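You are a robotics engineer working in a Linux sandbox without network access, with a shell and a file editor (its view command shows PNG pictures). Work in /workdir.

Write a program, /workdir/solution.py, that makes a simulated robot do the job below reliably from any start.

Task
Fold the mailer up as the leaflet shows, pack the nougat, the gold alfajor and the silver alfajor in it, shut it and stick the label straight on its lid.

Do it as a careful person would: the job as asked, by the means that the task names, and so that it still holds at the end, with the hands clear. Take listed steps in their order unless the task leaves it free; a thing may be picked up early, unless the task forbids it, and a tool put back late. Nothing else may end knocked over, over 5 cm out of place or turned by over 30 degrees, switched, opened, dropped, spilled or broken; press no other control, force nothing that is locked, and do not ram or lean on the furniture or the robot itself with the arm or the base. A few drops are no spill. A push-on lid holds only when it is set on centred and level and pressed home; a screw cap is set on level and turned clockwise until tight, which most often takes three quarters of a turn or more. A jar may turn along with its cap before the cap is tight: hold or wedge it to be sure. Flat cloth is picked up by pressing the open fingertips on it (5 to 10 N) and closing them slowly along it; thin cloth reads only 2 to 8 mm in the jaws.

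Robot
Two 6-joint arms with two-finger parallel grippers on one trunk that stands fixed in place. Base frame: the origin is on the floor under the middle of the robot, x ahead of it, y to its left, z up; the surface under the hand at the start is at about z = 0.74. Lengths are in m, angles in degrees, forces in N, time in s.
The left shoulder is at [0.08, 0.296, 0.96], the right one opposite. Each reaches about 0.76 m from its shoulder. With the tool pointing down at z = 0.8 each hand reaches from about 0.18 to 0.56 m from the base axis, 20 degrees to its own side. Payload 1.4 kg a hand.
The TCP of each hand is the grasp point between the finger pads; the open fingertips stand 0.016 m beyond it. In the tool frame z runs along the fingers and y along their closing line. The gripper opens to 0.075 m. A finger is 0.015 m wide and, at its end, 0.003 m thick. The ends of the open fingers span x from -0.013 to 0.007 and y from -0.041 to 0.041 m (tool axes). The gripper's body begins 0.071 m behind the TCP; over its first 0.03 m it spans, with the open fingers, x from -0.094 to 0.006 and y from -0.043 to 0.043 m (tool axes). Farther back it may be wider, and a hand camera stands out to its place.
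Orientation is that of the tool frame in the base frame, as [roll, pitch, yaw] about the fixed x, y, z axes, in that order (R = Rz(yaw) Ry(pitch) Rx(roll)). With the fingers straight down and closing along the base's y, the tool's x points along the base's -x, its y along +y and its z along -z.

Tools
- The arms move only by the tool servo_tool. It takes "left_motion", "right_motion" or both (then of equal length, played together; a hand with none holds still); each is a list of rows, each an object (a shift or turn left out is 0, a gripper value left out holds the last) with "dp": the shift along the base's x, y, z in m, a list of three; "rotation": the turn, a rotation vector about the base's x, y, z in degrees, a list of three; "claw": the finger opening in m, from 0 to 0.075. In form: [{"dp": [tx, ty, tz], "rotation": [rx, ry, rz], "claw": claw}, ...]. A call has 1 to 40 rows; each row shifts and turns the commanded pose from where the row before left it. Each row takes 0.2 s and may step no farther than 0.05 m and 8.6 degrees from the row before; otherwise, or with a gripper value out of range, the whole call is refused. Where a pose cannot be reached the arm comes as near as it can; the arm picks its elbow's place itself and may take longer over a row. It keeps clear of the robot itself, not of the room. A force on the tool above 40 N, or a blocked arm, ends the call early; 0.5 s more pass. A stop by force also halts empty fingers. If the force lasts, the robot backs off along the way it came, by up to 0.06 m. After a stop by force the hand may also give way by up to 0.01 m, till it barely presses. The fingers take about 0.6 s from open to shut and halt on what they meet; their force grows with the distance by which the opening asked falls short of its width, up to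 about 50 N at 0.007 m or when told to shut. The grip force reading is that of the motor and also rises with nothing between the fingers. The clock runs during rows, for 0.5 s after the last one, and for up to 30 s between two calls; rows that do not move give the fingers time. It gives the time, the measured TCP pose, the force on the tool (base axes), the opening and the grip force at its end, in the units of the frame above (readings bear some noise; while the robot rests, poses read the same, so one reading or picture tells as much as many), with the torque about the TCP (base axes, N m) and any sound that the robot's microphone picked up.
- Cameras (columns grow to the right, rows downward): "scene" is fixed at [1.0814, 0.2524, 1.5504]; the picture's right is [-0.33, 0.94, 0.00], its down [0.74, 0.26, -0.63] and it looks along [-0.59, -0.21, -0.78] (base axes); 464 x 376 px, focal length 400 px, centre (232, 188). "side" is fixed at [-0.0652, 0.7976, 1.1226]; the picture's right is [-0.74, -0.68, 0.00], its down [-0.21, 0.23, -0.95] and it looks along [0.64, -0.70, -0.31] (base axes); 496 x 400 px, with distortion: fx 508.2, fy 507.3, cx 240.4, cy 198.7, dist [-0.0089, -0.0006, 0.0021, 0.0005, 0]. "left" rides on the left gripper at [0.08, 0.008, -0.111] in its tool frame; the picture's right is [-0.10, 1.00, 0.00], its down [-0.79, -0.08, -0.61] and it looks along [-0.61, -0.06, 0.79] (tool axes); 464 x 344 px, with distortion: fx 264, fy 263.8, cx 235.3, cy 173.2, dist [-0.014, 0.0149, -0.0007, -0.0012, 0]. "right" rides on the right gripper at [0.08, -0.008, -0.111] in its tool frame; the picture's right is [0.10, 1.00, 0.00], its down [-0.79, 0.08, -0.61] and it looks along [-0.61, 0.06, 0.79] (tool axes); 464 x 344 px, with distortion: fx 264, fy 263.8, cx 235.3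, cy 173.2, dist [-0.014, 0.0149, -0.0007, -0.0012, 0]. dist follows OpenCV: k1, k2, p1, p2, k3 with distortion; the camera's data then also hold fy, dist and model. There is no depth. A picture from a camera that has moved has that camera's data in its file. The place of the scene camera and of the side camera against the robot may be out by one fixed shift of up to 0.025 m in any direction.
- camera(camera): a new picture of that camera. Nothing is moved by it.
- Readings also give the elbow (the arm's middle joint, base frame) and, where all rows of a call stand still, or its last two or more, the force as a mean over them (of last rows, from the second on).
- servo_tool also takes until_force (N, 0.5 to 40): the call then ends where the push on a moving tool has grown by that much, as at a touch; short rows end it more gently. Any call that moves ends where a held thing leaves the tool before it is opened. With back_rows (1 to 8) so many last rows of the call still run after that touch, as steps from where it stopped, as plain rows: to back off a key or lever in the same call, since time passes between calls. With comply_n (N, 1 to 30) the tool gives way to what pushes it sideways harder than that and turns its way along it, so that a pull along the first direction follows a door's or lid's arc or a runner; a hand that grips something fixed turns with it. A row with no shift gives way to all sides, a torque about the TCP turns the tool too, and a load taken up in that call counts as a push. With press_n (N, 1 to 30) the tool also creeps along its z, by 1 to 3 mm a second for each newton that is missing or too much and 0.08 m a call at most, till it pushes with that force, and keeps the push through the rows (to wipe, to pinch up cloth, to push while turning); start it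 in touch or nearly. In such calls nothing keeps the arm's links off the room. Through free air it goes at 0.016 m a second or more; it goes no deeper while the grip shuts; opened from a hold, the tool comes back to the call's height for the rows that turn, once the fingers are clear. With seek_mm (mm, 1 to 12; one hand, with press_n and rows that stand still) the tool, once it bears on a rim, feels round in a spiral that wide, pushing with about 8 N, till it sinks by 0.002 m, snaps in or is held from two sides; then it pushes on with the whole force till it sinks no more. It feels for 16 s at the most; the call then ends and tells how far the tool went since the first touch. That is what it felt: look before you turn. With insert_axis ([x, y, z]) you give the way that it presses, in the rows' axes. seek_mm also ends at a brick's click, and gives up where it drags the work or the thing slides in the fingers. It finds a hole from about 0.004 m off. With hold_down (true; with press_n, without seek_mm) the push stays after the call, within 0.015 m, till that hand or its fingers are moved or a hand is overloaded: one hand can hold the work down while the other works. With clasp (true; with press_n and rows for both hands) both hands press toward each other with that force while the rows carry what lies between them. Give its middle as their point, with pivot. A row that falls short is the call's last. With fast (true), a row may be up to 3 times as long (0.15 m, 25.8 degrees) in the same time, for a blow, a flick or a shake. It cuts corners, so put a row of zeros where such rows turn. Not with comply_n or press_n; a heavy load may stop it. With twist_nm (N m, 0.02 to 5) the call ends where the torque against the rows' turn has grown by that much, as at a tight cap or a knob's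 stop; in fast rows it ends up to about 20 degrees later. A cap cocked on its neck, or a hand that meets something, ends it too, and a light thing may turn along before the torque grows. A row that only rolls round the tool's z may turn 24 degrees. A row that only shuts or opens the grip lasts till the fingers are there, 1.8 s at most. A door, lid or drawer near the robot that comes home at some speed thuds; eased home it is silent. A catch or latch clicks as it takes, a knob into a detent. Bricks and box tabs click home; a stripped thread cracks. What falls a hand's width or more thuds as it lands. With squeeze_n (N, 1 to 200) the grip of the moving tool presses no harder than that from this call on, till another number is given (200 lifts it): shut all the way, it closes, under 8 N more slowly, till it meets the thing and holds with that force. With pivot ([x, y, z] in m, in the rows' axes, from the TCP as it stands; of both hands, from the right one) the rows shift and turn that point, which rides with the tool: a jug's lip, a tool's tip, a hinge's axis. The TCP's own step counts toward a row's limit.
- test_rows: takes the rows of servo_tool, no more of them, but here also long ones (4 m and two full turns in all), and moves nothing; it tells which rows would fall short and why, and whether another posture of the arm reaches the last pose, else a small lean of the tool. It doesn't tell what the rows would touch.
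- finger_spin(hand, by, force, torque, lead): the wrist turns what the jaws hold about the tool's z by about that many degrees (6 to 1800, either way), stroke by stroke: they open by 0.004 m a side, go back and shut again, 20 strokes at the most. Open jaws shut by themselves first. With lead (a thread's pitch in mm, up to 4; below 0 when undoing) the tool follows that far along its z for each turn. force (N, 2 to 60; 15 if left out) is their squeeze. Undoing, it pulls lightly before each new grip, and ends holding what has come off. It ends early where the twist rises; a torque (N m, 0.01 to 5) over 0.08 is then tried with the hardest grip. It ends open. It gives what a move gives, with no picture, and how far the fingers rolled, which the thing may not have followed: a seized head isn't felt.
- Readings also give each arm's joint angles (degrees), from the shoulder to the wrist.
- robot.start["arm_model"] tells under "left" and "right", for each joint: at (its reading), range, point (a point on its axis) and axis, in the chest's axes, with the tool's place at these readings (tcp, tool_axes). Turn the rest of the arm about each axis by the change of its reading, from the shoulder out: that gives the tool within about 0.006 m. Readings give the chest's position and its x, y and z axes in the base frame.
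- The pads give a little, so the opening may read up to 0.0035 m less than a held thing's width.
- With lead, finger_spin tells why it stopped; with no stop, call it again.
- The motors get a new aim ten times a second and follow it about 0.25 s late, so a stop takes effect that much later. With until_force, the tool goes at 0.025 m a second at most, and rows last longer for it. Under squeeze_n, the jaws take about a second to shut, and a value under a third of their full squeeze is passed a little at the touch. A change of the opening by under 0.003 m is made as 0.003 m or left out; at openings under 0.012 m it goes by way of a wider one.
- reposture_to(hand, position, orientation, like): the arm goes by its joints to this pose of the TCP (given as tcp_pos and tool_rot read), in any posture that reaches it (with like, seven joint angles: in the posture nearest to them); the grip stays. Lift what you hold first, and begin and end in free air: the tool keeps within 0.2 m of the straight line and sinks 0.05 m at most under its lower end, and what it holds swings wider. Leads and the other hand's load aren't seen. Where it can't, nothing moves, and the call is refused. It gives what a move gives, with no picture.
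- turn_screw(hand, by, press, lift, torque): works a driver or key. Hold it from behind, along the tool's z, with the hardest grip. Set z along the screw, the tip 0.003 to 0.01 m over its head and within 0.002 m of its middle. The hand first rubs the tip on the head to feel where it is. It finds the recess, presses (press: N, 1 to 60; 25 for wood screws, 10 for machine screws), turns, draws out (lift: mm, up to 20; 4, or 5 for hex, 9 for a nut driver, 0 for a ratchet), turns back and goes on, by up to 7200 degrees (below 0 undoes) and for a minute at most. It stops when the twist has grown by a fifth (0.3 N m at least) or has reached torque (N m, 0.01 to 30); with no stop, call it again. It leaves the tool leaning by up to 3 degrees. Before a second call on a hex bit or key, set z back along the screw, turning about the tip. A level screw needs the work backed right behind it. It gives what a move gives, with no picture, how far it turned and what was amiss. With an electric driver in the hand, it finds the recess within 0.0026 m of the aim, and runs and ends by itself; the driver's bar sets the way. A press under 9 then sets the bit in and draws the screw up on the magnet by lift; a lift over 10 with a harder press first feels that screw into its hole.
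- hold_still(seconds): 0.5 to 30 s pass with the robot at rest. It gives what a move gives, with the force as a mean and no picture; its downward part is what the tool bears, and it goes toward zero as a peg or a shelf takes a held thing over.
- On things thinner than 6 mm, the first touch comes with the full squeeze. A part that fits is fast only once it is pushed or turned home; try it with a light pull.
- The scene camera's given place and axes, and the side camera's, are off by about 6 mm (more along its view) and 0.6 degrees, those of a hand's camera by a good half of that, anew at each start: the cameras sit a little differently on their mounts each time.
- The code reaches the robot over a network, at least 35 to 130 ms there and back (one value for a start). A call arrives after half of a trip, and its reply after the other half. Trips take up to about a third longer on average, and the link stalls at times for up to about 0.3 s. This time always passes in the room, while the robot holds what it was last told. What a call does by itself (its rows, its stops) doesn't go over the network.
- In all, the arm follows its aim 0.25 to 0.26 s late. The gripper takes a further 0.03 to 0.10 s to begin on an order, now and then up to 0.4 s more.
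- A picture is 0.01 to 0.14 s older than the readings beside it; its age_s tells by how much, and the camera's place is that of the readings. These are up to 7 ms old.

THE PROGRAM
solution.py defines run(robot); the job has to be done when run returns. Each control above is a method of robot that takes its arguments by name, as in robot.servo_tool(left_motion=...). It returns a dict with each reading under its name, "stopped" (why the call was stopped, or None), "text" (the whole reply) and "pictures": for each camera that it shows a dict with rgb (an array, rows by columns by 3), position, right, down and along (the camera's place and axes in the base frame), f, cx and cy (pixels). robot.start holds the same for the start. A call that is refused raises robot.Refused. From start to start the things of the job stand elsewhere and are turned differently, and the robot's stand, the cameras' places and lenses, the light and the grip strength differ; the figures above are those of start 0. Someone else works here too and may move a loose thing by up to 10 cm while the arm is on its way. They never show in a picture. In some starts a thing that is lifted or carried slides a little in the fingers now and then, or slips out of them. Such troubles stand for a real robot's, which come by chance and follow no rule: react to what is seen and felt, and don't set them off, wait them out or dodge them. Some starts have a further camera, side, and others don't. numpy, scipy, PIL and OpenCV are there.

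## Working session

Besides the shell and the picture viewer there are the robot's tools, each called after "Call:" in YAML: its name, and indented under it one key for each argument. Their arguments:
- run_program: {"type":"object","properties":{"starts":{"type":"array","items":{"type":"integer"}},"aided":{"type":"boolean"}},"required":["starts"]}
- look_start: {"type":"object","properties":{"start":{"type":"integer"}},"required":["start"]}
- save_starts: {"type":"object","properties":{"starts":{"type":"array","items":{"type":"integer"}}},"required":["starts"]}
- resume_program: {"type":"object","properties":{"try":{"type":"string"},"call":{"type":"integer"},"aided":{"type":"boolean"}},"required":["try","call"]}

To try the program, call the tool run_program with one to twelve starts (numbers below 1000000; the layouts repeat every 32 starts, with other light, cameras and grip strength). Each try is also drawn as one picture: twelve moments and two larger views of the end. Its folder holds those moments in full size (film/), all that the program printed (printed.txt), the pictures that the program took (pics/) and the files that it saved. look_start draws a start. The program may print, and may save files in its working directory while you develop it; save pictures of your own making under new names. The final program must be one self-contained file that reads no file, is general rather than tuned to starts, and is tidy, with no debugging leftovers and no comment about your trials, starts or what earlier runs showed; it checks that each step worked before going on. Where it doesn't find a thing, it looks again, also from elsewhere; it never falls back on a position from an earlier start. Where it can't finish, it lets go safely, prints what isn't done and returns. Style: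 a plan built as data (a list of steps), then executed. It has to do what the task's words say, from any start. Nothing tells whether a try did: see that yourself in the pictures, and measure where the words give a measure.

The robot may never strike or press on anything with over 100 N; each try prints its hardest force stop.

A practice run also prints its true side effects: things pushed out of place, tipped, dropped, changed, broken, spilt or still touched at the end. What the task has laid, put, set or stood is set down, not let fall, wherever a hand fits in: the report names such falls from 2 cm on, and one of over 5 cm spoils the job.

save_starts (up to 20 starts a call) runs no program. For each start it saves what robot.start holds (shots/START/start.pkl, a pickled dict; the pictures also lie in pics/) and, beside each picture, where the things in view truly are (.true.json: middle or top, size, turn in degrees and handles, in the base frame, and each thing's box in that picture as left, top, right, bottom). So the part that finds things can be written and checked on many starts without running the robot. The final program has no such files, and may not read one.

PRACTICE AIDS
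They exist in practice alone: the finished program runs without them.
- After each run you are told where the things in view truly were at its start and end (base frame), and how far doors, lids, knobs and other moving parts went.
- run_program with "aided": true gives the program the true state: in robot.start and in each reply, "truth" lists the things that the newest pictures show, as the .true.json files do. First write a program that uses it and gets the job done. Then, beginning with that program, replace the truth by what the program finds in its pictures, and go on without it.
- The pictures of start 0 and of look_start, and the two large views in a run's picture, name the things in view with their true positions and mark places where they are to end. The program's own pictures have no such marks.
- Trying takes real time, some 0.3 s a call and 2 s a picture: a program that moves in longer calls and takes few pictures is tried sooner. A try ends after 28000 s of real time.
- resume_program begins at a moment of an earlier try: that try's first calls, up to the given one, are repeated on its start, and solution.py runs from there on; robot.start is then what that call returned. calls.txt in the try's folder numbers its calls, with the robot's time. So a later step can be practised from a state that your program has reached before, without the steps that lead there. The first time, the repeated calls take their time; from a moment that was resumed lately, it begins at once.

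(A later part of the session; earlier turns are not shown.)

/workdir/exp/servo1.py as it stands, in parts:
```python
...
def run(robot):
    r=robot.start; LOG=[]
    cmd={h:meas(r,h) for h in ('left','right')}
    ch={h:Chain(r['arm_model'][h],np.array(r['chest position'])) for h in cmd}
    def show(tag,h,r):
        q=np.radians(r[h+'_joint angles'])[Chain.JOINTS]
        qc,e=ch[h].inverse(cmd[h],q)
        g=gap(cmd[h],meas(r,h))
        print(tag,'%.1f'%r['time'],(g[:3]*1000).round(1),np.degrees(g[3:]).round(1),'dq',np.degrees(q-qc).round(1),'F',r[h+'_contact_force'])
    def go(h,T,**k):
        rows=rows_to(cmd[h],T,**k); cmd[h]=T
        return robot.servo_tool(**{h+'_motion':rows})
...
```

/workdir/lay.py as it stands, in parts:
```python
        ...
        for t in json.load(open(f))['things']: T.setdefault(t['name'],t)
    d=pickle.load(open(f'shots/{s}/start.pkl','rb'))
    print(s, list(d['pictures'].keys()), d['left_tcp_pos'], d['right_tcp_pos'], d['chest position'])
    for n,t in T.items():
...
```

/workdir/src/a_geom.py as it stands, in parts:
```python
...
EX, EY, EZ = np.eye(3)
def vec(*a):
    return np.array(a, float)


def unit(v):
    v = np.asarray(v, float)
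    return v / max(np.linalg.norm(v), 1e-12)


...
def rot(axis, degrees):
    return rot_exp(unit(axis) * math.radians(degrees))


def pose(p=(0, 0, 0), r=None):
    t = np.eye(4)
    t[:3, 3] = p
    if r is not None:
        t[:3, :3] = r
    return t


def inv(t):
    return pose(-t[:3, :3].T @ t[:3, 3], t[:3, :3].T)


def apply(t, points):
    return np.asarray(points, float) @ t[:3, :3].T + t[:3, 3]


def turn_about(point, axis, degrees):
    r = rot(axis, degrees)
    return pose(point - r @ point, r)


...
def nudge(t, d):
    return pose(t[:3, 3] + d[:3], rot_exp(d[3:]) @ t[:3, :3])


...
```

Call:
run_program:
  starts: [1]
  aided: true

```text
start 1: the program ran to its end; ended at 156 s after 122 calls; force stops 0; side effects: none; picture: runs/005_start1/film.png
truly, at the start (base frame, m): mailer middle [0.401, 0.024, 0.741], turned -76.0 degrees; nougat middle [0.609, 0.31, 0.748], turned -94.0 degrees; mailer inside top [0.405, 0.025, 0.743], turned -76.0 degrees; gold alfajor middle [0.584, -0.112, 0.749], turned 159.0 degrees; silver alfajor middle [0.4, -0.254, 0.749], turned -115.0 degrees; label middle [0.516, -0.279, 0.815], turned -92.0 degrees; mailer left front ear middle [0.29, 0.103, 0.741], turned to -0.0 degrees (shut 90.0, open 0.0); mailer left outer wall middle [0.372, 0.14, 0.741], turned to -0.0 degrees (shut 90.0, open 0.0); mailer left wall top middle [0.362, 0.179, 0.741], turned to 0.0 degrees (shut 90.0, open 0.0); steel spout middle [0.341, -0.675, 0.764], turned -90.0 degrees; mailer front wall middle [0.314, 0.002, 0.741], turned to -0.0 degrees (shut 90.0, open 0.0); mailer left inner wall middle [0.353, 0.217, 0.741], turned to 0.0 degrees (shut 90.0, open 0.0); mailer left back ear middle [0.462, 0.147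, 0.741], turned to 0.0 degrees (shut 90.0, open 0.0); mailer back wall middle [0.489, 0.046, 0.741], turned to -0.0 degrees (shut 90.0, open 0.0); white filler sleeve middle [0.45, -0.71, 0.779], turned -90.0 degrees; red trigger middle [0.375, -0.745, 0.769], turned -90.0 degrees
truly, at the end (base frame, m): mailer middle [0.401, 0.024, 0.741], turned -76.0 degrees; nougat middle [0.609, 0.31, 0.748], turned -94.0 degrees; mailer inside top [0.405, 0.025, 0.743], turned -76.0 degrees; gold alfajor middle [0.584, -0.112, 0.749], turned 159.0 degrees; silver alfajor middle [0.4, -0.254, 0.749], turned -115.0 degrees; label middle [0.516, -0.279, 0.815], turned -92.0 degrees; mailer back wall middle [0.489, 0.046, 0.741], turned to -0.0 degrees (shut 90.0, open 0.0); mailer front wall middle [0.314, 0.002, 0.741], turned to -0.0 degrees (shut 90.0, open 0.0); mailer right outer wall middle [0.431, -0.092, 0.741], turned to -0.0 degrees (shut 90.0, open 0.0); mailer right back ear middle [0.513, -0.055, 0.741], turned to 0.0 degrees (shut 90.0, open 0.0); mailer left outer wall middle [0.372, 0.14, 0.741], turned to -0.0 degrees (shut 90.0, open 0.0); mailer left back ear middle [0.462, 0.147, 0.741], turned to 0.0 degrees (shut 90.0, open 0.0); mailer right front ear middle [0.34, -0.098, 0.741], turned to -0.0 degrees (shut 90.0, open 0.0); mailer left front ear middle [0.29, 0.103, 0.741], turned to -0.0 degrees (shut 90.0, open 0.0); mailer right wall top middle [0.44, -0.131, 0.741], turned to 0.0 degrees (shut 90.0, open 0.0); mailer lid middle [0.575, 0.068, 0.741], turned to -0.0 degrees (shut 90.0, open 0.0)
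truly, parts that move: mailer left front ear turns from 90 (shut) to 0 (open) degrees: -0 at the start, -0 to -0 on the way, -0 at the end; mailer left outer wall turns from 90 (shut) to 0 (open) degrees: -0 at the start, -0 to -0 on the way, -0 at the end; mailer left wall top turns from 90 (shut) to 0 (open) degrees: 0 at the start, 0 to 0 on the way, 0 at the end; mailer front wall turns from 90 (shut) to 0 (open) degrees: -0 at the start, -0 to -0 on the way, -0 at the end; mailer left inner wall turns from 90 (shut) to 0 (open) degrees: 0 at the start, 0 to 0 on the way, 0 at the end; mailer left back ear turns from 90 (shut) to 0 (open) degrees: 0 at the start, 0 to 0 on the way, 0 at the end; mailer back wall turns from 90 (shut) to 0 (open) degrees: -0 at the start, -0 to -0 on the way, -0 at the end; mailer left lid wing turns from 90 (shut) to 0 (open) degrees: 0 at the start, 0 to 0 on the way, 0 at the end
8.4 -51.7  29.7 -81.4] F [5.4, -8.2, -0.9]
left 87.5 [-36.4 -94.6  44.2] [  21.     2.3 -116.5] dq [ 33.7   7.  -16.6   5.9  30.5 -81.4] F [-4.3, 11.8, -2.5]
left 91.2 [-46.  -97.   29.8] [ 33.6 -58.6 -88.5] dq [ 20.9 -16.3  44.4 -60.2   8.6 -90.2] F [4.9, -6.8, -2.8]
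right 99.0 [-5.4 -6.3  5.1] [-1.4 -0.7  1.8] dq [-0.1 -1.5  0.7  2.   1.5 -2.4] F [-11.9, -2.8, 0.5]
right 101.1 [-7.3  2.2 -6.9] [-0.2  2.5  2.2] dq [-0.1  1.5 -0.9  1.5 -2.5 -1.4] F [6.6, 5.9, 0.7]
right 105.1 [1.1 3.1 8.3] [ 2.3 -0.5 -1.7] dq [-0.4 -2.7  3.3 -2.7 -1.2  1.5] F [-11.4, -11.2, -2.0]
right 108.0 [ -7.6  -5.  -15. ] [-3.   1.6  1.6] dq [ 0.4  1.7 -0.3  1.9  1.3 -1.8] F [10.0, 4.9, -0.3]
right 109.7 [ 4.9 -0.2  5.7] [-0.5 -3.9  1.4] dq [ 0.3 -2.2  2.4 -3.2  1.7 -1.4] F [-13.6, -4.2, -1.6]
right 111.5 [-12.5  -1.2 -14.2] [-0.6  4.3 -0.5] dq [ 0.1  2.2 -0.5  2.1 -2.1  1.2] F [8.9, 6.2, -1.0]
right 113.6 [  3.1   3.5 -11. ] [-1.2 -1.3 -1.6] dq [ 0.7  0.4  1.4 -2.7  1.8  2.3] F [-2.1, -0.1, -3.4]
right 115.5 [-9.  -2.7  5.7] [0.3 2.  1.7] dq [ 0.1 -1.1  1.1  0.9 -1.8 -1.6] F [-7.6, -9.3, 0.5]
right 117.2 [ 4.5 -0.1 -8.5] [-1.5 -1.4  1.4] dq [ 0.4  1.4 -0.7 -0.7  2.  -1.3] F [7.7, 6.5, 0.4]
right 119.0 [-5.  -1.6  3.8] [-2.2  0.3  0.3] dq [ 0.7 -1.2 -0.5  3.3  1.7 -0.5] F [1.4, 1.7, 2.9]
right 120.9 [5.1 3.7 4.8] [ 0.8 -4.   1.3] dq [ 0.6 -1.8  1.6 -3.4  1.2 -0.9] F [-8.4, -5.0, -0.9]
right 125.1 [-6.9 -1.5 -0.6] [ 0.1  2.1 -1.6] dq [-0.1  0.  -0.2  1.6 -1.2  2. ] F [3.9, 5.2, 1.7]
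right 129.4 [ -7.4  -1.7 -14.5] [-3.   1.   1.1] dq [ 0.8  1.2 -0.1  1.9  1.9 -1.5] F [8.1, 3.6, -1.4]
right 132.1 [-3.4  8.9  8.6] [ 3.5 -0.1 -0.8] dq [ 0.4 -1.7  1.5 -2.4 -1.6  1.8] F [-6.0, -9.2, -1.8]
right 134.8 [ 1.4 -4.9 11.7] [-0.3 -0.3 -2.8] dq [-0.2 -1.6 -0.   1.9  1.4  2.1] F [-0.6, -2.7, 3.3]
right 136.3 [ -6.6   7.2 -13. ] [ 1.4  1.2 -0.8] dq [ 0.7  1.2  1.  -2.1 -1.1  2. ] F [5.2, 6.0, -2.1]
right 138.0 [ 9.6  4.  -7.9] [-1.4 -1.7 -1.6] dq [ 0.6  1.5 -0.7 -2.   2.7  1.7] F [7.8, 6.0, -1.7]
right 142.3 [-4.8  0.6  4.8] [-0.6 -3.   1.9] dq [ 0.7 -2.1  2.  -1.4  1.5 -1.8] F [-12.5, -3.4, -1.8]
right 147.2 [-12.7  -6.5 -11.8] [-1.   3.4 -1.2] dq [ 0.1  1.2  0.4  1.7 -1.5  2. ] F [5.2, 6.5, -2.7]
right 150.8 [-9.7 -4.6  2.3] [-2.2 -0.5  0.8] dq [ 0.6 -2.1  2.1  1.1  1.8 -1.2] F [-7.9, -3.1, 2.8]
right 152.8 [-0.2  6.8 11.4] [ 2.7 -0.9  1.4] dq [ 0.  -2.3  2.1 -2.3 -2.  -1. ] F [-9.6, -8.7, -0.3]
right 156.3 [ -3.8   0.7 -14.2] [-1.6  0.9 -2. ] dq [ 0.9  1.5  0.5 -1.1  2.1  2.3] F [8.1, 6.1, -3.3]
```

```bash
cd /workdir; head -56 runs/005_start1/printed.txt
```

```text
go 1.9 [-11.5  -1.5   4.2] [-0.2  1.5  1.1] dq [ 0.3 -1.3  1.6  1.2 -0.6  1.3] F [-9.2, 1.3, -1.1]
zero 2.6 [-10.2  -1.3   4.1] [-0.3  1.3  0.5] dq [ 0.2 -1.3  1.4  1.1 -0.6  0.7] F [-9.6, 2.1, -1.2]
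zero 3.4 [-10.1  -1.3   4.2] [-0.3  1.2  0.5] dq [ 0.2 -1.3  1.4  1.1 -0.6  0.7] F [-10.5, 2.2, -0.5]
ax0 +1 4.2 [-7.3 -2.7  5.5] [-0.5  0.5  0.4] dq [ 0.3 -1.5  1.3  0.5 -0.6  0.7] F [-10.4, 2.3, 0.0]
ax0 +1 5.0 [-4.5 -4.   5. ] [-0.6 -0.1  0.3] dq [ 0.4 -1.3  1.   0.  -0.6  0.6] F [-10.0, 1.6, -2.0]
ax0 +1 5.8 [-2.5 -4.9  4.3] [-0.7 -0.6  0.2] dq [ 0.5 -1.2  1.  -0.4 -0.6  0.7] F [-10.8, 1.8, -1.5]
ax0 +1 6.6 [-1.6 -4.9  4.2] [-0.8 -0.8  0.2] dq [ 0.4 -1.3  1.1 -0.8 -0.6  0.7] F [-12.3, 1.9, -1.4]
ax0 +1 7.4 [-1.3 -5.8  4.2] [-0.8 -0.9  0.2] dq [ 0.5 -1.3  1.1 -0.9 -0.6  0.7] F [-11.4, 2.4, -1.0]
ax0 -1 8.2 [ 2.5 -5.7  4.4] [-0.8 -0.9  0.2] dq [ 0.4 -0.4 -0.4 -0.3 -0.6  0.6] F [-2.7, 0.5, 1.1]
ax0 -1 9.0 [ 3.4 -4.9  2.2] [-0.7 -0.3  0.2] dq [ 0.3  0.4 -1.2  0.4 -0.6  0.5] F [5.0, -2.5, 1.3]
ax0 -1 9.8 [-0.6 -3.2 -3.2] [-0.3  1.1  0.2] dq [ 0.1  1.2 -1.1  0.8 -0.6  0.3] F [6.8, -2.5, 2.1]
ax0 -1 10.6 [-2.4 -2.3 -6.8] [-0.1  2.1  0.2] dq [ 0.1  2.  -1.3  1.3 -0.6  0.3] F [10.3, -2.6, -0.2]
ax0 -1 11.4 [-3.3 -1.5 -8.2] [-0.   2.5  0.1] dq [ 0.1  2.3 -1.2  1.4 -0.6  0.2] F [12.7, -2.8, 0.1]
ax1 +1 12.2 [-3.8 -4.4 -9. ] [-0.   2.4  0.2] dq [ 0.4  2.4 -1.2  1.3 -0.6  0.6] F [10.0, -4.5, -1.1]
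ax1 +1 13.0 [-4.3 -3.9 -8. ] [-0.   2.4  0.4] dq [ 0.4  2.1 -1.   1.2 -0.5  0.8] F [11.1, -3.4, -1.1]
ax1 +1 13.8 [-4.  -3.9 -8.4] [-0.   2.4  0.4] dq [ 0.4  2.2 -1.1  1.3 -0.5  0.8] F [11.0, -4.0, -0.6]
ax1 +1 14.6 [-3.4 -4.5 -7.5] [-0.   2.3  0.3] dq [ 0.4  2.1 -1.3  1.4 -0.5  0.7] F [10.9, -2.8, -1.1]
ax1 +1 15.3 [-3.5 -4.8 -7.9] [-0.   2.4  0.3] dq [ 0.5  2.3 -1.4  1.4 -0.5  0.8] F [10.4, -3.2, -0.1]
ax1 -1 16.1 [-3.2 -1.4 -7.5] [-0.1  2.2  0.2] dq [ 0.   1.9 -1.1  1.3 -0.5  0.2] F [11.5, -2.4, 0.3]
ax1 -1 16.9 [-3.6  0.9 -7.2] [-0.1  2.2  0. ] dq [-0.2  1.8 -0.8  1.2 -0.5 -0.3] F [8.4, -0.7, -0.3]
ax1 -1 17.7 [-4.1  2.4 -7.4] [-0.1  2.2 -0.3] dq [-0.3  1.6 -0.5  1.  -0.5 -0.6] F [5.1, 0.9, -2.1]
ax1 -1 18.5 [-4.8  2.7 -7.2] [-0.1  2.2 -0.4] dq [-0.4  1.4 -0.2  0.9 -0.5 -0.8] F [3.7, 0.2, -1.6]
ax1 -1 19.2 [-5.9  2.6 -7. ] [ 0.   2.2 -0.4] dq [-0.3  1.3  0.2  0.8 -0.5 -0.7] F [1.0, 0.5, -2.1]
ax2 +1 20.0 [ -6.2   2.6 -10.7] [ 0.   2.3 -0.3] dq [-0.3  1.4  0.7  0.1 -0.5 -0.7] F [0.5, 0.9, -2.9]
ax2 +1 20.8 [ -5.6   2.5 -13.9] [ 0.   2.2 -0.3] dq [-0.3  1.7  1.  -0.6 -0.5 -0.7] F [-1.9, 1.4, -4.2]
ax2 +1 21.6 [ -4.7   2.  -15.6] [ 0.   2.2 -0.3] dq [-0.3  1.9  1.1 -0.8 -0.5 -0.6] F [-1.7, 2.1, -5.8]
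ax2 +1 22.4 [ -4.5   2.  -16.6] [ 0.   2.2 -0.3] dq [-0.3  2.1  0.9 -0.9 -0.5 -0.6] F [-0.4, 0.5, -5.2]
ax2 +1 23.2 [ -5.4   2.2 -17.4] [ 0.   2.5 -0.3] dq [-0.3  2.1  1.1 -0.8 -0.5 -0.6] F [-1.6, 1.7, -5.1]
ax2 -1 23.9 [ -5.2   2.  -13. ] [ 0.   2.4 -0.2] dq [-0.3  1.8  0.4  0.  -0.5 -0.5] F [2.2, 0.9, -3.0]
ax2 -1 24.7 [-4.6  1.9 -9. ] [ 0.   2.3 -0.2] dq [-0.3  1.6 -0.1  0.7 -0.5 -0.5] F [3.8, -0.3, -1.6]
ax2 -1 25.5 [-4.3  1.8 -5.1] [ 0.   2.2 -0.2] dq [-0.3  1.4 -0.6  1.4 -0.5 -0.5] F [6.5, -0.7, -0.3]
ax2 -1 26.3 [-1.8  0.8 -1.8] [-0.2  1.6 -0.3] dq [-0.3  1.1 -1.1  1.5 -0.5 -0.5] F [7.0, -0.7, 0.6]
ax2 -1 27.1 [-0.5  0.6  0.3] [-0.3  1.2 -0.3] dq [-0.2  0.9 -1.3  1.5 -0.5 -0.5] F [8.8, -1.0, 1.2]
left 30.7 [2.9 7.5 2.5] [ 1.  -0.9  2.2] dq [-0.7 -1.5  1.7 -1.7  1.5  1.7] F [-9.8, 2.5, -0.3]
left 35.2 [ 4.4 -0.8  5.3] [-2.  -0.7 -1.6] dq [-0.6 -1.4  1.1 -1.8 -1.  -2.3] F [-9.5, 8.8, 1.5]
left 38.4 [-7.4  6.  -9. ] [2.2 1.6 0.8] dq [0.2 0.4 0.8 1.1 1.3 0.6] F [-7.8, 2.4, -2.2]
left 40.5 [  3.2  -7.  -11.4] [-1.2  0.6  0.4] dq [ 0.1  1.7  0.  -1.7 -1.2  0.8] F [5.3, -2.6, -2.0]
left 42.3 [-1.2  5.3 -5.3] [2.4 2.3 1.4] dq [ 0.1  1.6 -1.2  1.9  2.1  1. ] F [7.9, -2.0, 1.8]
left 46.3 [2.4 0.9 7.7] [ 1.  -1.6 -2. ] dq [ 0.1 -1.1 -1.2  2.2  0.6 -2.5] F [0.4, 0.1, 3.0]
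left 47.9 [16.   6.4  2.8] [ 1.1 -4.5  1.7] dq [-0.7 -1.7  1.  -4.7  1.5  1.4] F [-13.0, 0.2, -0.2]
left 50.4 [-4.6  0.5 -5.5] [-0.9  3.6  0.5] dq [-0.7  2.  -1.4  2.5 -1.8  0.5] F [8.6, -0.8, -0.4]
left 52.3 [-5.4  1.6  7.2] [-0.1  0.8 -1.6] dq [-0.2 -1.5  0.   2.3 -1.4 -1.1] F [-0.9, 1.2, 3.4]
left 56.4 [ -3.    3.5 -10.2] [ 2.2  0.5 -1.7] dq [-0.   1.5 -0.9  1.7  1.  -2.4] F [6.9, -3.6, -4.7]
left 62.6 [ -6.9   5.2 -11.8] [0.9 2.3 1.8] dq [-0.3  1.1  0.7  0.6 -1.2  1.5] F [8.4, -9.4, 0.5]
left 65.1 [-51.9 -87.3  45.3] [  12.8  -23.3 -110.8] dq [ 29.   15.1 -47.3  35.4  29.8 -82.1] F [-5.4, 4.4, 0.9]
left 66.8 [-62.3 -81.4  24. ] [ 31.5 -51.  -93.6] dq [ 33.4  -0.4 -24.1  25.7  41.3 -75.7] F [7.3, -8.8, -1.3]
left 68.3 [ -53.9 -101.2   46.4] [ 38.2 -35.1 -98.5] dq [ 29.3  12.5 -43.2  30.9  36.8 -79.4] F [-10.9, 10.7, -1.8]
left 73.0 [-47.6 -95.4  40.6] [-11.5 -62.2 -88.1] dq [ 19.6 -37.3  49.3 -52.7   1.8 -74.9] F [3.6, -6.1, 0.3]
left 75.7 [-57.1 -86.6  32.8] [ 63.2 -63.3 -65.4] dq [ 44.   -0.6  16.5 -33.   52.  -78.4] F [-0.4, 7.1, 1.3]
left 78.4 [-45.3 -93.9  45.2] [  29.8  -21.7 -104.2] dq [ 31.3 -12.5  13.8 -11.8  35.3 -74.8] F [-8.4, 9.6, -2.0]
left 80.3 [-50.2 -87.4  31.4] [ 18.3 -54.2 -94. ] dq [ 36.9  -7.5  -2.3  -6.8  40.9 -65.8] F [5.0, -8.2, 4.5]
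left 82.1 [-59.7 -91.   44.4] [ 52.5 -37.2 -87.7] dq [ 36.5  -7.3   3.9  -3.1  43.9 -70.6] F [0.4, -1.6, 2.8]
left 84.6 [-51.8 -86.3  27.9] [ 36.6 -54.6 -84.5] dq [ 26.8 -23.5  48.4 -51.7  29.7 -81.4] F [5.4, -8.2, -0.9]
left 87.5 [-36.4 -94.6  44.2] [  21.     2.3 -116.5] dq [ 33.7   7.  -16.6   5.9  30.5 -81.4] F [-4.3, 11.8, -2.5]
left 91.2 [-46.  -97.   29.8] [ 33.6 -58.6 -88.5] dq [ 20.9 -16.3  44.4 -60.2   8.6 -90.2] F [4.9, -6.8, -2.8]
right 99.0 [-5.4 -6.3  5.1] [-1.4 -0.7  1.8] dq [-0.1 -1.5  0.7  2.   1.5 -2.4] F [-11.9, -2.8, 0.5]
```

```bash
cd /workdir; cat > exp/outline.py <<'E'
import sys; sys.path.insert(0,'/workdir')
exec(open('/workdir/src/a_geom.py').read())
import pickle
from scipy import ndimage
from scipy.optimize import least_squares
np.set_printoptions(precision=4,suppress=True,linewidth=200)
def campose(p): 
    R=np.array([p['right'],p['down'],p['along']]).T; u,_,vt=np.linalg.svd(R); return pose(p['position'],u@vt)
def proj(p,T,P):
    c=apply(inv(T),P); x=c[:,0]/c[:,2]; y=c[:,1]/c[:,2]
    if 'dist' in p:
        k1,k2,p1,p2,k3=p['dist']; r2=x*x+y*y; g=1+k1*r2+k2*r2*r2+k3*r2**3
        x,y=x*g+2*p1*x*y+p2*(r2+2*x*x),y*g+p1*(r2+2*y*y)+2*p2*x*y
    return np.c_[p['f']*x+p['cx'],p.get('fy',p['f'])*y+p['cy']],c[:,2]
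half=[(-.1264,0),(-.1264,.08),(-.123,.08),(-.123,.105),(-.105,.128),(-.055,.128),(-.055,.1563),(-.051,.1563),(-.051,.2333),(.051,.2333),(.051,.1563),(.055,.1563),(.055,.128),(.105,.128),(.123,.105),(.123,.08),(.128,.073),(.14,.1),(.16,.118),(.185,.126),(.21,.126),(.228,.073),(.231,.066),(.28,.066),(.2977,.05),(.2977,0)]
poly=np.array(half+[(u,-v) for u,v in half[-2:0:-1]])
def samples(poly,step=0.004):
    P=[];N=[]
    for a,b in zip(poly,np.roll(poly,-1,0)):
        L=np.linalg.norm(b-a); n=int(L/step)
        for t in (np.arange(n)+.5)/max(n,1): P.append(a+(b-a)*t); N.append(np.array([-(b-a)[1],(b-a)[0]])/L)
    return np.c_[P,np.zeros(len(P))],np.c_[N,np.zeros(len(P))]
def teal(rgb):
    f=rgb.astype(float); return (f[...,1]-f[...,0])/(f[...,1]+f[...,0]+20)
def fit(p,M,poly,T=None):
    T=campose(p) if T is None else T
    tl=teal(p['rgb']); mask=tl>0.15
    wood=(tl<0.05)&(p['rgb'][...,0]>100)
    sd=ndimage.distance_transform_edt(~mask)-ndimage.distance_transform_edt(mask)
    P,N=samples(poly); Pw=apply(M,P); Nw=N@M[:3,:3].T
    for it,rng in enumerate([40,40,30,20,12,8,5,4,3,3,3]):
        uv,z=proj(p,T,Pw); uv2,_=proj(p,T,Pw+Nw*1e-3+0)
        tang=proj(p,T,Pw+np.cross(Nw,EZ)*1e-3)[0]-uv; n=np.c_[-tang[:,1],tang[:,0]]; n/=np.linalg.norm(n,axis=1)[:,None]; n*=np.sign(((uv2-uv)*n).sum(1))[:,None]
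        s=np.arange(-rng-3,rng+3.01,0.5); xy=uv[:,None]+s[None,:,None]*n[:,None]
        a=ndimage.map_coordinates(tl,[xy[...,1],xy[...,0]],order=1,cval=np.nan); w=ndimage.map_coordinates(wood*1.,[xy[...,1],xy[...,0]],order=1,cval=0)
        thr=0.16
        cr=(a[:,:-1]>thr)&(a[:,1:]<=thr); cr[:,-6:]=False; cr[:,:-6]&=w[:,7:]>0.5; cr[:,:5]=False
        cost=np.where(cr,np.abs(s[:-1]),1e9); k=cost.argmin(1); ok=(cost.min(1)<1e8)&(z>0.03); i=np.arange(len(k))
        d=s[k]+0.5*(a[i,k]-thr)/(a[i,k]-a[i,k+1]+1e-9); tgt=uv+d[:,None]*n
        if ok.sum()<20: return None,0,0
        def res(x): return np.r_[((proj(p,nudge(T,x),Pw[ok])[0]-tgt[ok])*n[ok]).sum(1),x[:3]*(300 if it<3 else 3)]
        x=least_squares(res,np.zeros(6),loss='cauchy',f_scale=rng/4).x; e=res(x); T=nudge(T,x)
    return T,ok.sum(),np.median(np.abs(e))
if __name__=='__main__':
    start,LOG=pickle.load(open('runs/005_start1/L.pkl','rb'))
    m=[t for t in start['truth'] if t['name']=='mailer'][0]; M=pose([*m['centre'][:2],0.743],rot(EZ,m['yaw']+90))
    us=np.arange(-0.14,0.31,0.0005); vs=np.arange(-0.25,0.2501,0.0005); U,V=np.meshgrid(us,vs,indexing='ij')
    G=apply(M,np.c_[U.ravel(),V.ravel(),0*U.ravel()]); acc=[]
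    for h,cmd,c in LOG:
        p=c['pictures'][h]; T,n,e=fit(p,M,poly)
        if T is None or n<100 or e>1: continue
        uv,z=proj(p,T,G); img=cv2.remap(p['rgb'],uv[:,0].reshape(U.shape).astype('f4'),uv[:,1].reshape(U.shape).astype('f4'),cv2.INTER_LINEAR).astype('f4')
        bad=(img[...,1]<70)|(z.reshape(U.shape)<0.03)|(z.reshape(U.shape)>0.33)
        bad=cv2.dilate(cv2.morphologyEx(bad.astype('u1'),cv2.MORPH_OPEN,np.ones((9,9))),np.ones((9,9)))>0
        img[bad]=np.nan; acc.append(img); acc.append(img[:,::-1])
    print(len(acc))
    img=np.nanmedian(np.array(acc,'f2')[:,:,500:],0).astype('f4'); np.save('v/rect.npy',img)
    out=cv2.resize(np.nan_to_num(img).astype('u1'),None,fx=2,fy=2,interpolation=cv2.INTER_CUBIC)
    out=np.ascontiguousarray(out.transpose(1,0,2))
    for u in range(-140,310,10):
        x=int((u+140)*4+.5); cv2.line(out,(x,0),(x,12),(0,0,0)); 
        if u%20==0: cv2.putText(out,str(u),(x-10,25),0,0.4,(0,0,0))
    for v in range(0,250,10): cv2.line(out,(0,v*4),(12,v*4),(255,255,0)); cv2.putText(out,str(v),(14,v*4+4),0,0.4,(255,255,0))
    for a in half: cv2.circle(out,(int((a[0]+.14)*4000),int(a[1]*4000)),2,(255,0,0),-1)
    cv2.imwrite('v/a.png',out[...,::-1])
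E
time python3 exp/outline.py 2>&1 | tail -3
```

```text
/workdir/exp/outline.py:57: RuntimeWarning: All-NaN slice encountered
  img=np.nanmedian(np.array(acc,'f2')[:,:,500:],0).astype('f4'); np.save('v/rect.npy',img)
78
real	1m18.290s
user	0m35.167s
sys	0m45.738s
```

View /workdir/v/a.png

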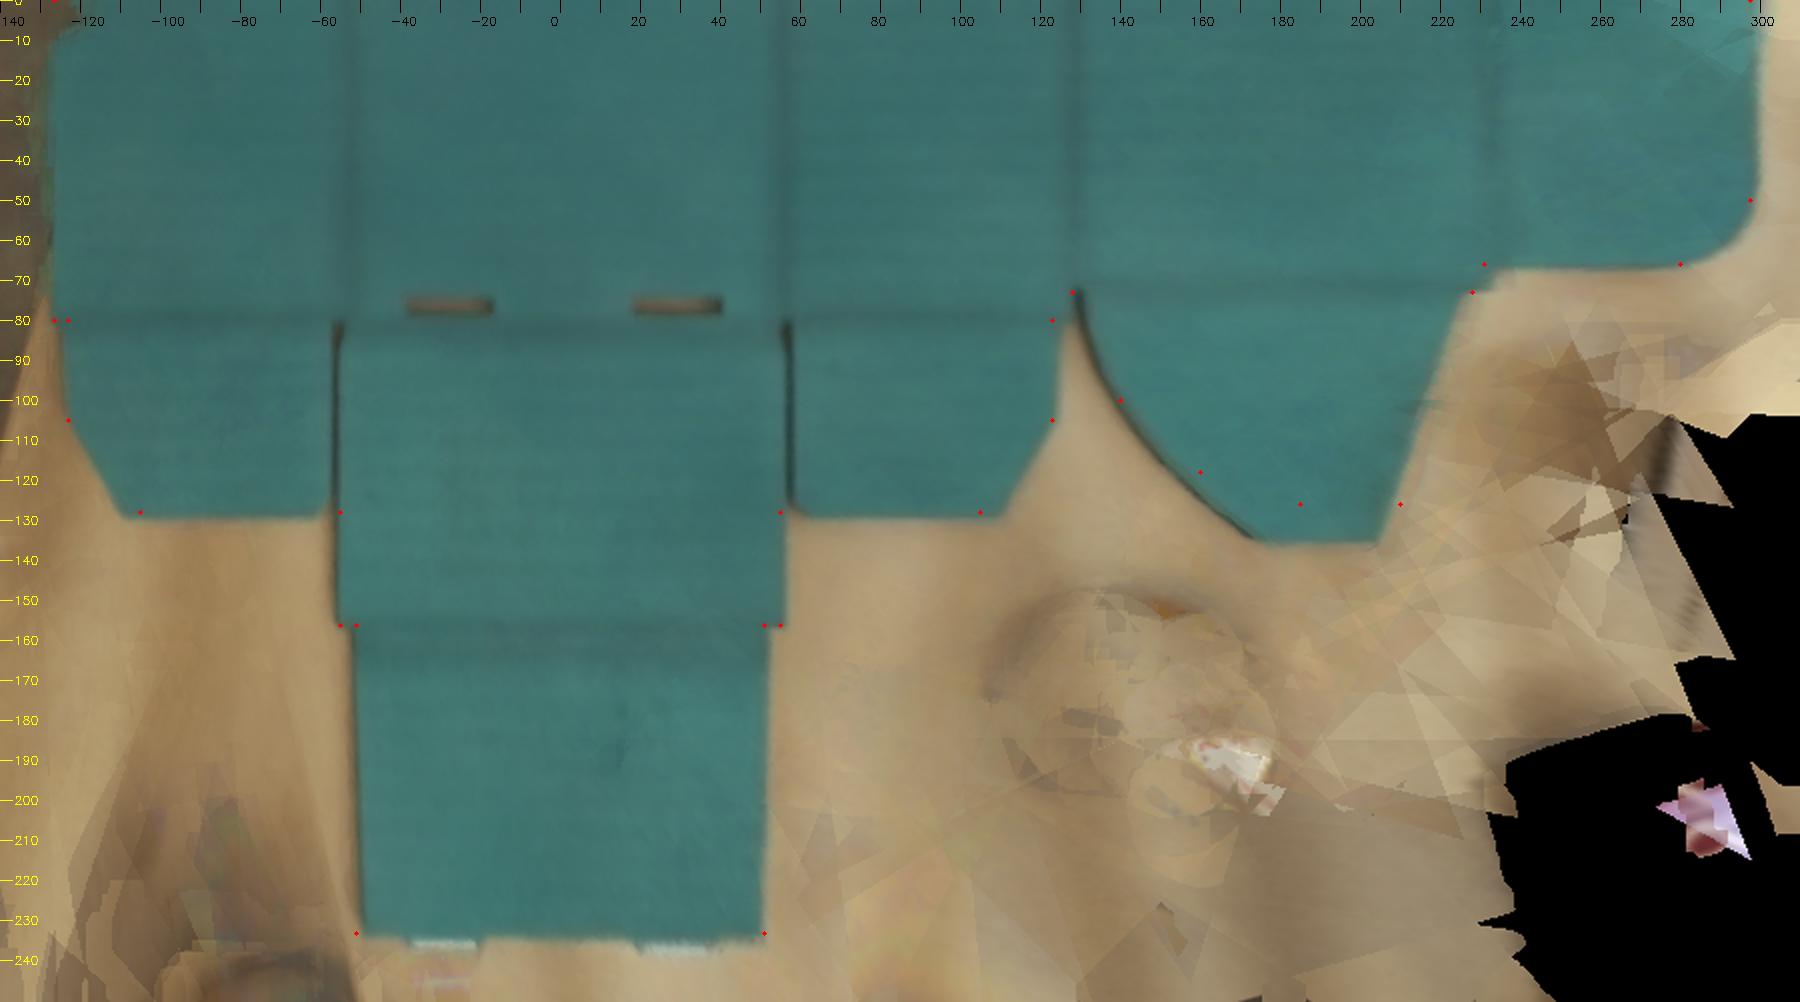

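```bash
cd /workdir; cat > src/b_model.py <<'E'


# ---------------------------------------------------------------- the mailer's shape
# Its frame: origin in the middle of the base, x toward the lid, y to the left, z up.

CARD = 0.003
HALF_DEPTH, HALF_WIDTH, HEIGHT = 0.054, 0.0833, 0.0727
LID_HINGE, FLAP_HINGE = HALF_DEPTH + HEIGHT, 0.2311
SIDES = {"left": 1, "right": -1}


def blank_panels():
    """Each panel of the flat blank: parent, a point of its crease, the way it extends, outline."""

    def mirrored(half):
        return half + [(u, -v) for u, v in reversed(half) if v]

    slot = [(0.0175, 0.074), (0.0395, 0.074), (0.0395, 0.0785), (0.0175, 0.0785)]
    ear = [(0.0565, 0.080), (0.1245, 0.080), (0.1228, 0.105), (0.110, 0.1288), (0.061, 0.1288), (0.0572, 0.125)]
    inner = [(0.052, 0.1631), (0.0505, 0.2335), (0.038, 0.2335), (0.037, 0.2375), (0.020, 0.2375), (0.019, 0.2335)]
    wing = [(0.128, 0.0723), (0.226, 0.0723), (0.203, 0.135), (0.173, 0.135), (0.160, 0.126), (0.148, 0.114),
            (0.139, 0.102), (0.133, 0.090)]
    panels = {
        "base": (None, (0, 0), (1, 0), mirrored([(-HALF_DEPTH, HALF_WIDTH), (HALF_DEPTH, HALF_WIDTH)])),
        "front": ("base", (-HALF_DEPTH, 0), (-1, 0), mirrored(
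            [(-0.1175, 0), (-0.120, 0.0065), (-0.1264, 0.009), (-0.1264, 0.080), (-HALF_DEPTH, 0.080)])),
        "back": ("base", (HALF_DEPTH, 0), (1, 0), mirrored([(HALF_DEPTH, 0.080), (LID_HINGE, 0.080)])),
        "lid": ("back", (LID_HINGE, 0), (1, 0), mirrored([(LID_HINGE, 0.0723), (FLAP_HINGE, 0.0723)])),
        "flap": ("lid", (FLAP_HINGE, 0), (1, 0), mirrored(
            [(FLAP_HINGE, 0.0665), (0.278, 0.0665), (0.288, 0.0638), (0.295, 0.0565), (0.2977, 0.0465)])),
    }
    holes = []
    for side, s in SIDES.items():
        parts = {
            "front ear": ("front", 0.080, [(-u, v) for u, v in ear]),
            "back ear": ("back", 0.080, ear),
            "outer": ("base", HALF_WIDTH, [(-0.0555, HALF_WIDTH), (0.0555, HALF_WIDTH), (0.0555, 0.1563), (-0.0555, 0.1563)]),
            "top": (side + " outer", 0.1563, [(-0.052, 0.1563), (0.052, 0.1563), (0.052, 0.1631), (-0.052, 0.1631)]),
            "inner": (side + " top", 0.1631, inner + [(-u, v) for u, v in reversed(inner)]),
            "wing": ("lid", 0.0723, wing),
        }
        for part, (parent, crease, outline) in parts.items():
            panels[side + " " + part] = (parent, (0, s * crease), (0, s), [(u, s * v) for u, v in outline])
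        holes += [[(k * u, s * v) for u, v in slot] for k in (1, -1)]
    return panels, holes


PANELS, SLOTS = blank_panels()
NAMES = list(PANELS)
INDEX = {name: i for i, name in enumerate(NAMES)}
PARENT = [INDEX.get(PANELS[n][0], -1) for n in NAMES]
CREASE_POINT = np.array([PANELS[n][1] + (0,) for n in NAMES], float)
CREASE_AXIS = np.array([np.cross(PANELS[n][2] + (0,), EZ) for n in NAMES])


def carried_by():
    """[i, j] tells whether folding crease j moves panel i."""
    table = np.zeros((len(NAMES), len(NAMES)), bool)
    for i in range(len(NAMES)):
        j = i
        while j > 0:
            table[i, j] = True
            j = PARENT[j]
    return table


CARRIED = carried_by()
MAP_ORIGIN, MAP_STEP = vec(-0.135, -0.245), 0.0005


def panel_map():
    """The flat blank as a raster of panel numbers, -1 beside it."""
    image = np.full((981, 881), 255, np.uint8)
    for value, outline in [(i, PANELS[n][3]) for i, n in enumerate(NAMES)] + [(255, s) for s in SLOTS]:
        cv2.fillPoly(image, [np.round((np.array(outline) - MAP_ORIGIN) / MAP_STEP * 8).astype(np.int32)], value, shift=3)
    return image.astype(np.int8)


PANEL_MAP = panel_map()


def outline_samples(step=0.004):
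    """Points along every panel's outline: panel number, point and outward normal in the flat blank."""
    owner, points, normals = [], [], []
    for i, outline, inward in [(i, PANELS[n][3], 1) for i, n in enumerate(NAMES)] + [(0, s, -1) for s in SLOTS]:
        corners = np.array(outline)
        following = np.roll(corners, -1, 0)
        sense = inward * np.sign(np.sum(corners[:, 0] * following[:, 1] - corners[:, 1] * following[:, 0]))
        for a, b in zip(corners, following):
            count = int(np.linalg.norm(b - a) / step)
            along = unit(b - a)
            for k in range(count):
                owner.append(i)
                points.append([*(a + (b - a) * (k + 0.5) / count), 0])
                normals.append([sense * along[1], -sense * along[0], 0])
    return np.array(owner), np.array(points), np.array(normals)


EDGE_OWNER, EDGE_POINT, EDGE_NORMAL = outline_samples()


class Mailer:
    """Where the mailer is and how far each crease is folded, in degrees."""

    def __init__(self, frame, angles=None):
        self.frame = frame
        self.angles = np.zeros(len(NAMES)) if angles is None else np.array(angles, float)

    def __getitem__(self, name):
        return self.angles[INDEX[name]]

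    def folded(self, changes):
        other = Mailer(self.frame.copy(), self.angles)
        for name, angle in changes.items():
            other.angles[INDEX[name]] = angle
        return other

    def poses(self):
        """For each panel, the transform from the flat blank into the base frame."""
        out = [self.frame]
        for i in range(1, len(NAMES)):
            out.append(out[PARENT[i]] @ turn_about(CREASE_POINT[i], CREASE_AXIS[i], self.angles[i]))
        return np.array(out)

    def point(self, panel, u, v, w=0.0):
        return apply(self.poses()[INDEX[panel]], (u, v, w))


def cast(poses, eye, targets):
    """For rays from the eye through the targets: the first panel met (-1 for none) and how far along."""
    first, reach = np.full(len(targets), -1), np.full(len(targets), np.inf)
    for i, panel in enumerate(poses):
        origin = (eye - panel[:3, 3]) @ panel[:3, :3]
        rays = (targets - eye) @ panel[:3, :3]
        t = -origin[2] / np.where(np.abs(rays[:, 2]) < 1e-9, 1e-9, rays[:, 2])
        cell = np.clip(np.round((origin[:2] + t[:, None] * rays[:, :2] - MAP_ORIGIN) / MAP_STEP), 0, (880, 980)).astype(int)
        hit = (PANEL_MAP[cell[:, 1], cell[:, 0]] == i) & (t > 0) & (t < reach)
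        first[hit], reach[hit] = i, t[hit]
    return first, reach
E
cat > exp/grip.py <<'E'
# look at the gripper silhouettes in the tool frame
exec(open('/workdir/exp/outline.py').read().split("half=")[0])
L=pickle.load(open('runs/004_start0/L.pkl','rb'))
tiles=[]
for k,plane in [(4,'xz'),(6,'yz'),(7,'yz')]:
    c=L[k]; p=c['pictures']['side']; T=pose(c['left_tcp_pos'],Rotation.from_euler('xyz',c['left_tool_rot'],degrees=True).as_matrix())
    a=np.arange(-0.12,0.12,0.0004) if plane=='xz' else np.arange(-0.08,0.08,0.0004); z=np.arange(-0.19,0.03,0.0004); Z,A=np.meshgrid(z,a,indexing='ij')
    P=np.c_[A.ravel(),0*A.ravel(),Z.ravel()] if plane=='xz' else np.c_[0*A.ravel(),A.ravel(),Z.ravel()]
    uv,_=proj(p,campose(p),apply(T,P)); img=cv2.remap(p['rgb'],uv[:,0].reshape(A.shape).astype('f4'),uv[:,1].reshape(A.shape).astype('f4'),cv2.INTER_CUBIC)
    img=(255*(img/255.)**0.6).astype('u1')
    for v in np.arange(-120,121,20):
        x=int((v/1000-a[0])/0.0004); cv2.line(img,(x,0),(x,img.shape[0]),(0,160,255) if v else (255,0,0),1); cv2.putText(img,str(v),(x+2,10),0,0.35,(255,255,0))
    for v in np.arange(-180,30,20):
        y=int((v/1000-z[0])/0.0004); cv2.line(img,(0,y),(img.shape[1],y),(0,160,255) if v else (255,0,0),1); cv2.putText(img,str(v),(2,y-2),0,0.35,(255,255,0))
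    tiles.append(img); print(inv(T)[:3,:3]@(np.array(p['position'])-T[:3,3]))
cv2.imwrite('v/a.png',np.hstack(tiles)[...,::-1])
E
python3 exp/grip.py
```

```text
Traceback (most recent call last):
  File "/workdir/exp/grip.py", line 6, in <module>
    c=L[k]; p=c['pictures']['side']; T=pose(c['left_tcp_pos'],Rotation.from_euler('xyz',c['left_tool_rot'],degrees=True).as_matrix())
                                            ~^^^^^^^^^^^^^^^^
KeyError: 'left_tcp_pos'
```

View /workdir/v/a.png

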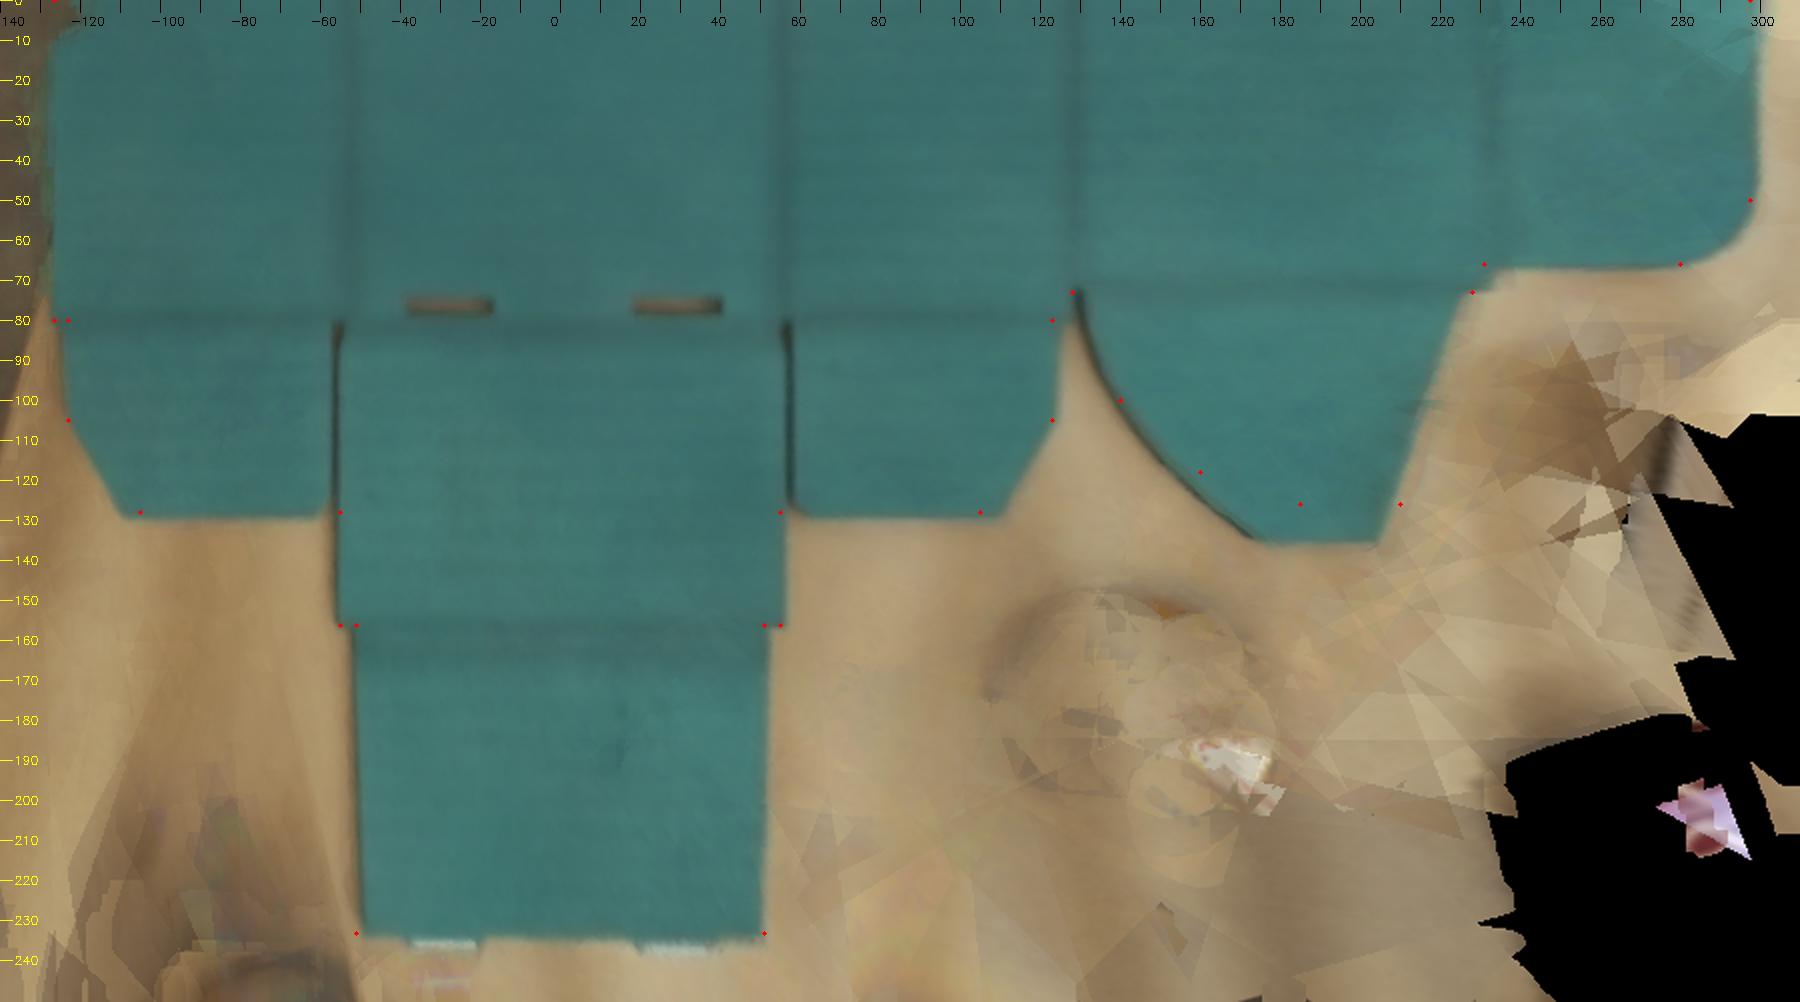

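```bash
cd /workdir; cat > exp/grip.py <<'E'
exec(open('/workdir/exp/outline.py').read().split("half=")[0])
L=pickle.load(open('runs/004_start0/L.pkl','rb')); print(L[4].keys())
MO={}
for h in ('left','right'):
    ms=[]
    for s in range(32):
        d=pickle.load(open(f'shots/{s}/start.pkl','rb')); T=pose(d[h+'_tcp_pos'],Rotation.from_euler('xyz',d[h+'_tool_rot'],degrees=True).as_matrix())
        ms.append(inv(T)@campose(d['pictures'][h]))
    ms=np.array(ms); MO[h]=ms[0]; print(h,ms.mean(0)[:3],ms.std(0).max(),[round(pickle.load(open(f'shots/{s}/start.pkl','rb'))['pictures'][h]['f']) for s in range(8)])
T0=campose(L[5]['pictures']['left'])@inv(MO['left'])
tiles=[]
for k,plane in [(4,'xz'),(6,'yz'),(7,'yz')]:
    c=L[k]; p=c['pictures']['side']; T=T0 if k==4 else pose(T0[:3,3],rot(EZ,-90)@T0[:3,:3])
    a=np.arange(-0.12,0.12,0.0004) if plane=='xz' else np.arange(-0.08,0.08,0.0004); z=np.arange(-0.19,0.03,0.0004); Z,A=np.meshgrid(z,a,indexing='ij')
    P=np.c_[A.ravel(),0*A.ravel(),Z.ravel()] if plane=='xz' else np.c_[0*A.ravel(),A.ravel(),Z.ravel()]
    uv,_=proj(p,campose(p),apply(T,P)); img=cv2.remap(p['rgb'],uv[:,0].reshape(A.shape).astype('f4'),uv[:,1].reshape(A.shape).astype('f4'),cv2.INTER_CUBIC)
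    img=(255*(img/255.)**0.6).astype('u1')
    for v in np.arange(-120,121,20):
        x=int((v/1000-a[0])/0.0004); cv2.line(img,(x,0),(x,img.shape[0]),(0,160,255) if v else (255,0,0),1); cv2.putText(img,str(v),(x+2,10),0,0.35,(255,255,0))
    for v in np.arange(-180,30,20):
        y=int((v/1000-z[0])/0.0004); cv2.line(img,(0,y),(img.shape[1],y),(0,160,255) if v else (255,0,0),1); cv2.putText(img,str(v),(2,y-2),0,0.35,(255,255,0))
    tiles.append(img); print(inv(T)[:3,:3]@(np.array(p['position'])-T[:3,3]))
cv2.imwrite('v/g.png',np.hstack(tiles)[...,::-1])
E
python3 exp/grip.py
```

```text
dict_keys(['stopped', 'text', 'taken', 'truth', 'pictures'])
left [[-0.0976 -0.787  -0.6092  0.0804]
 [ 0.9952 -0.0772 -0.0597  0.0077]
 [-0.0001 -0.6122  0.7907 -0.1096]] 0.0009199639972306794 [264, 264, 264, 264, 264, 264, 264, 264]
right [[ 0.0974 -0.787  -0.6093  0.0803]
 [ 0.9952  0.0769  0.0597 -0.008 ]
 [-0.0001 -0.6122  0.7907 -0.1098]] 0.0009023188735921975 [264, 264, 264, 264, 264, 264, 264, 264]
[-0.0201  0.426  -0.1404]
[ 0.4258  0.019  -0.141 ]
[ 0.4258  0.019  -0.141 ]
```

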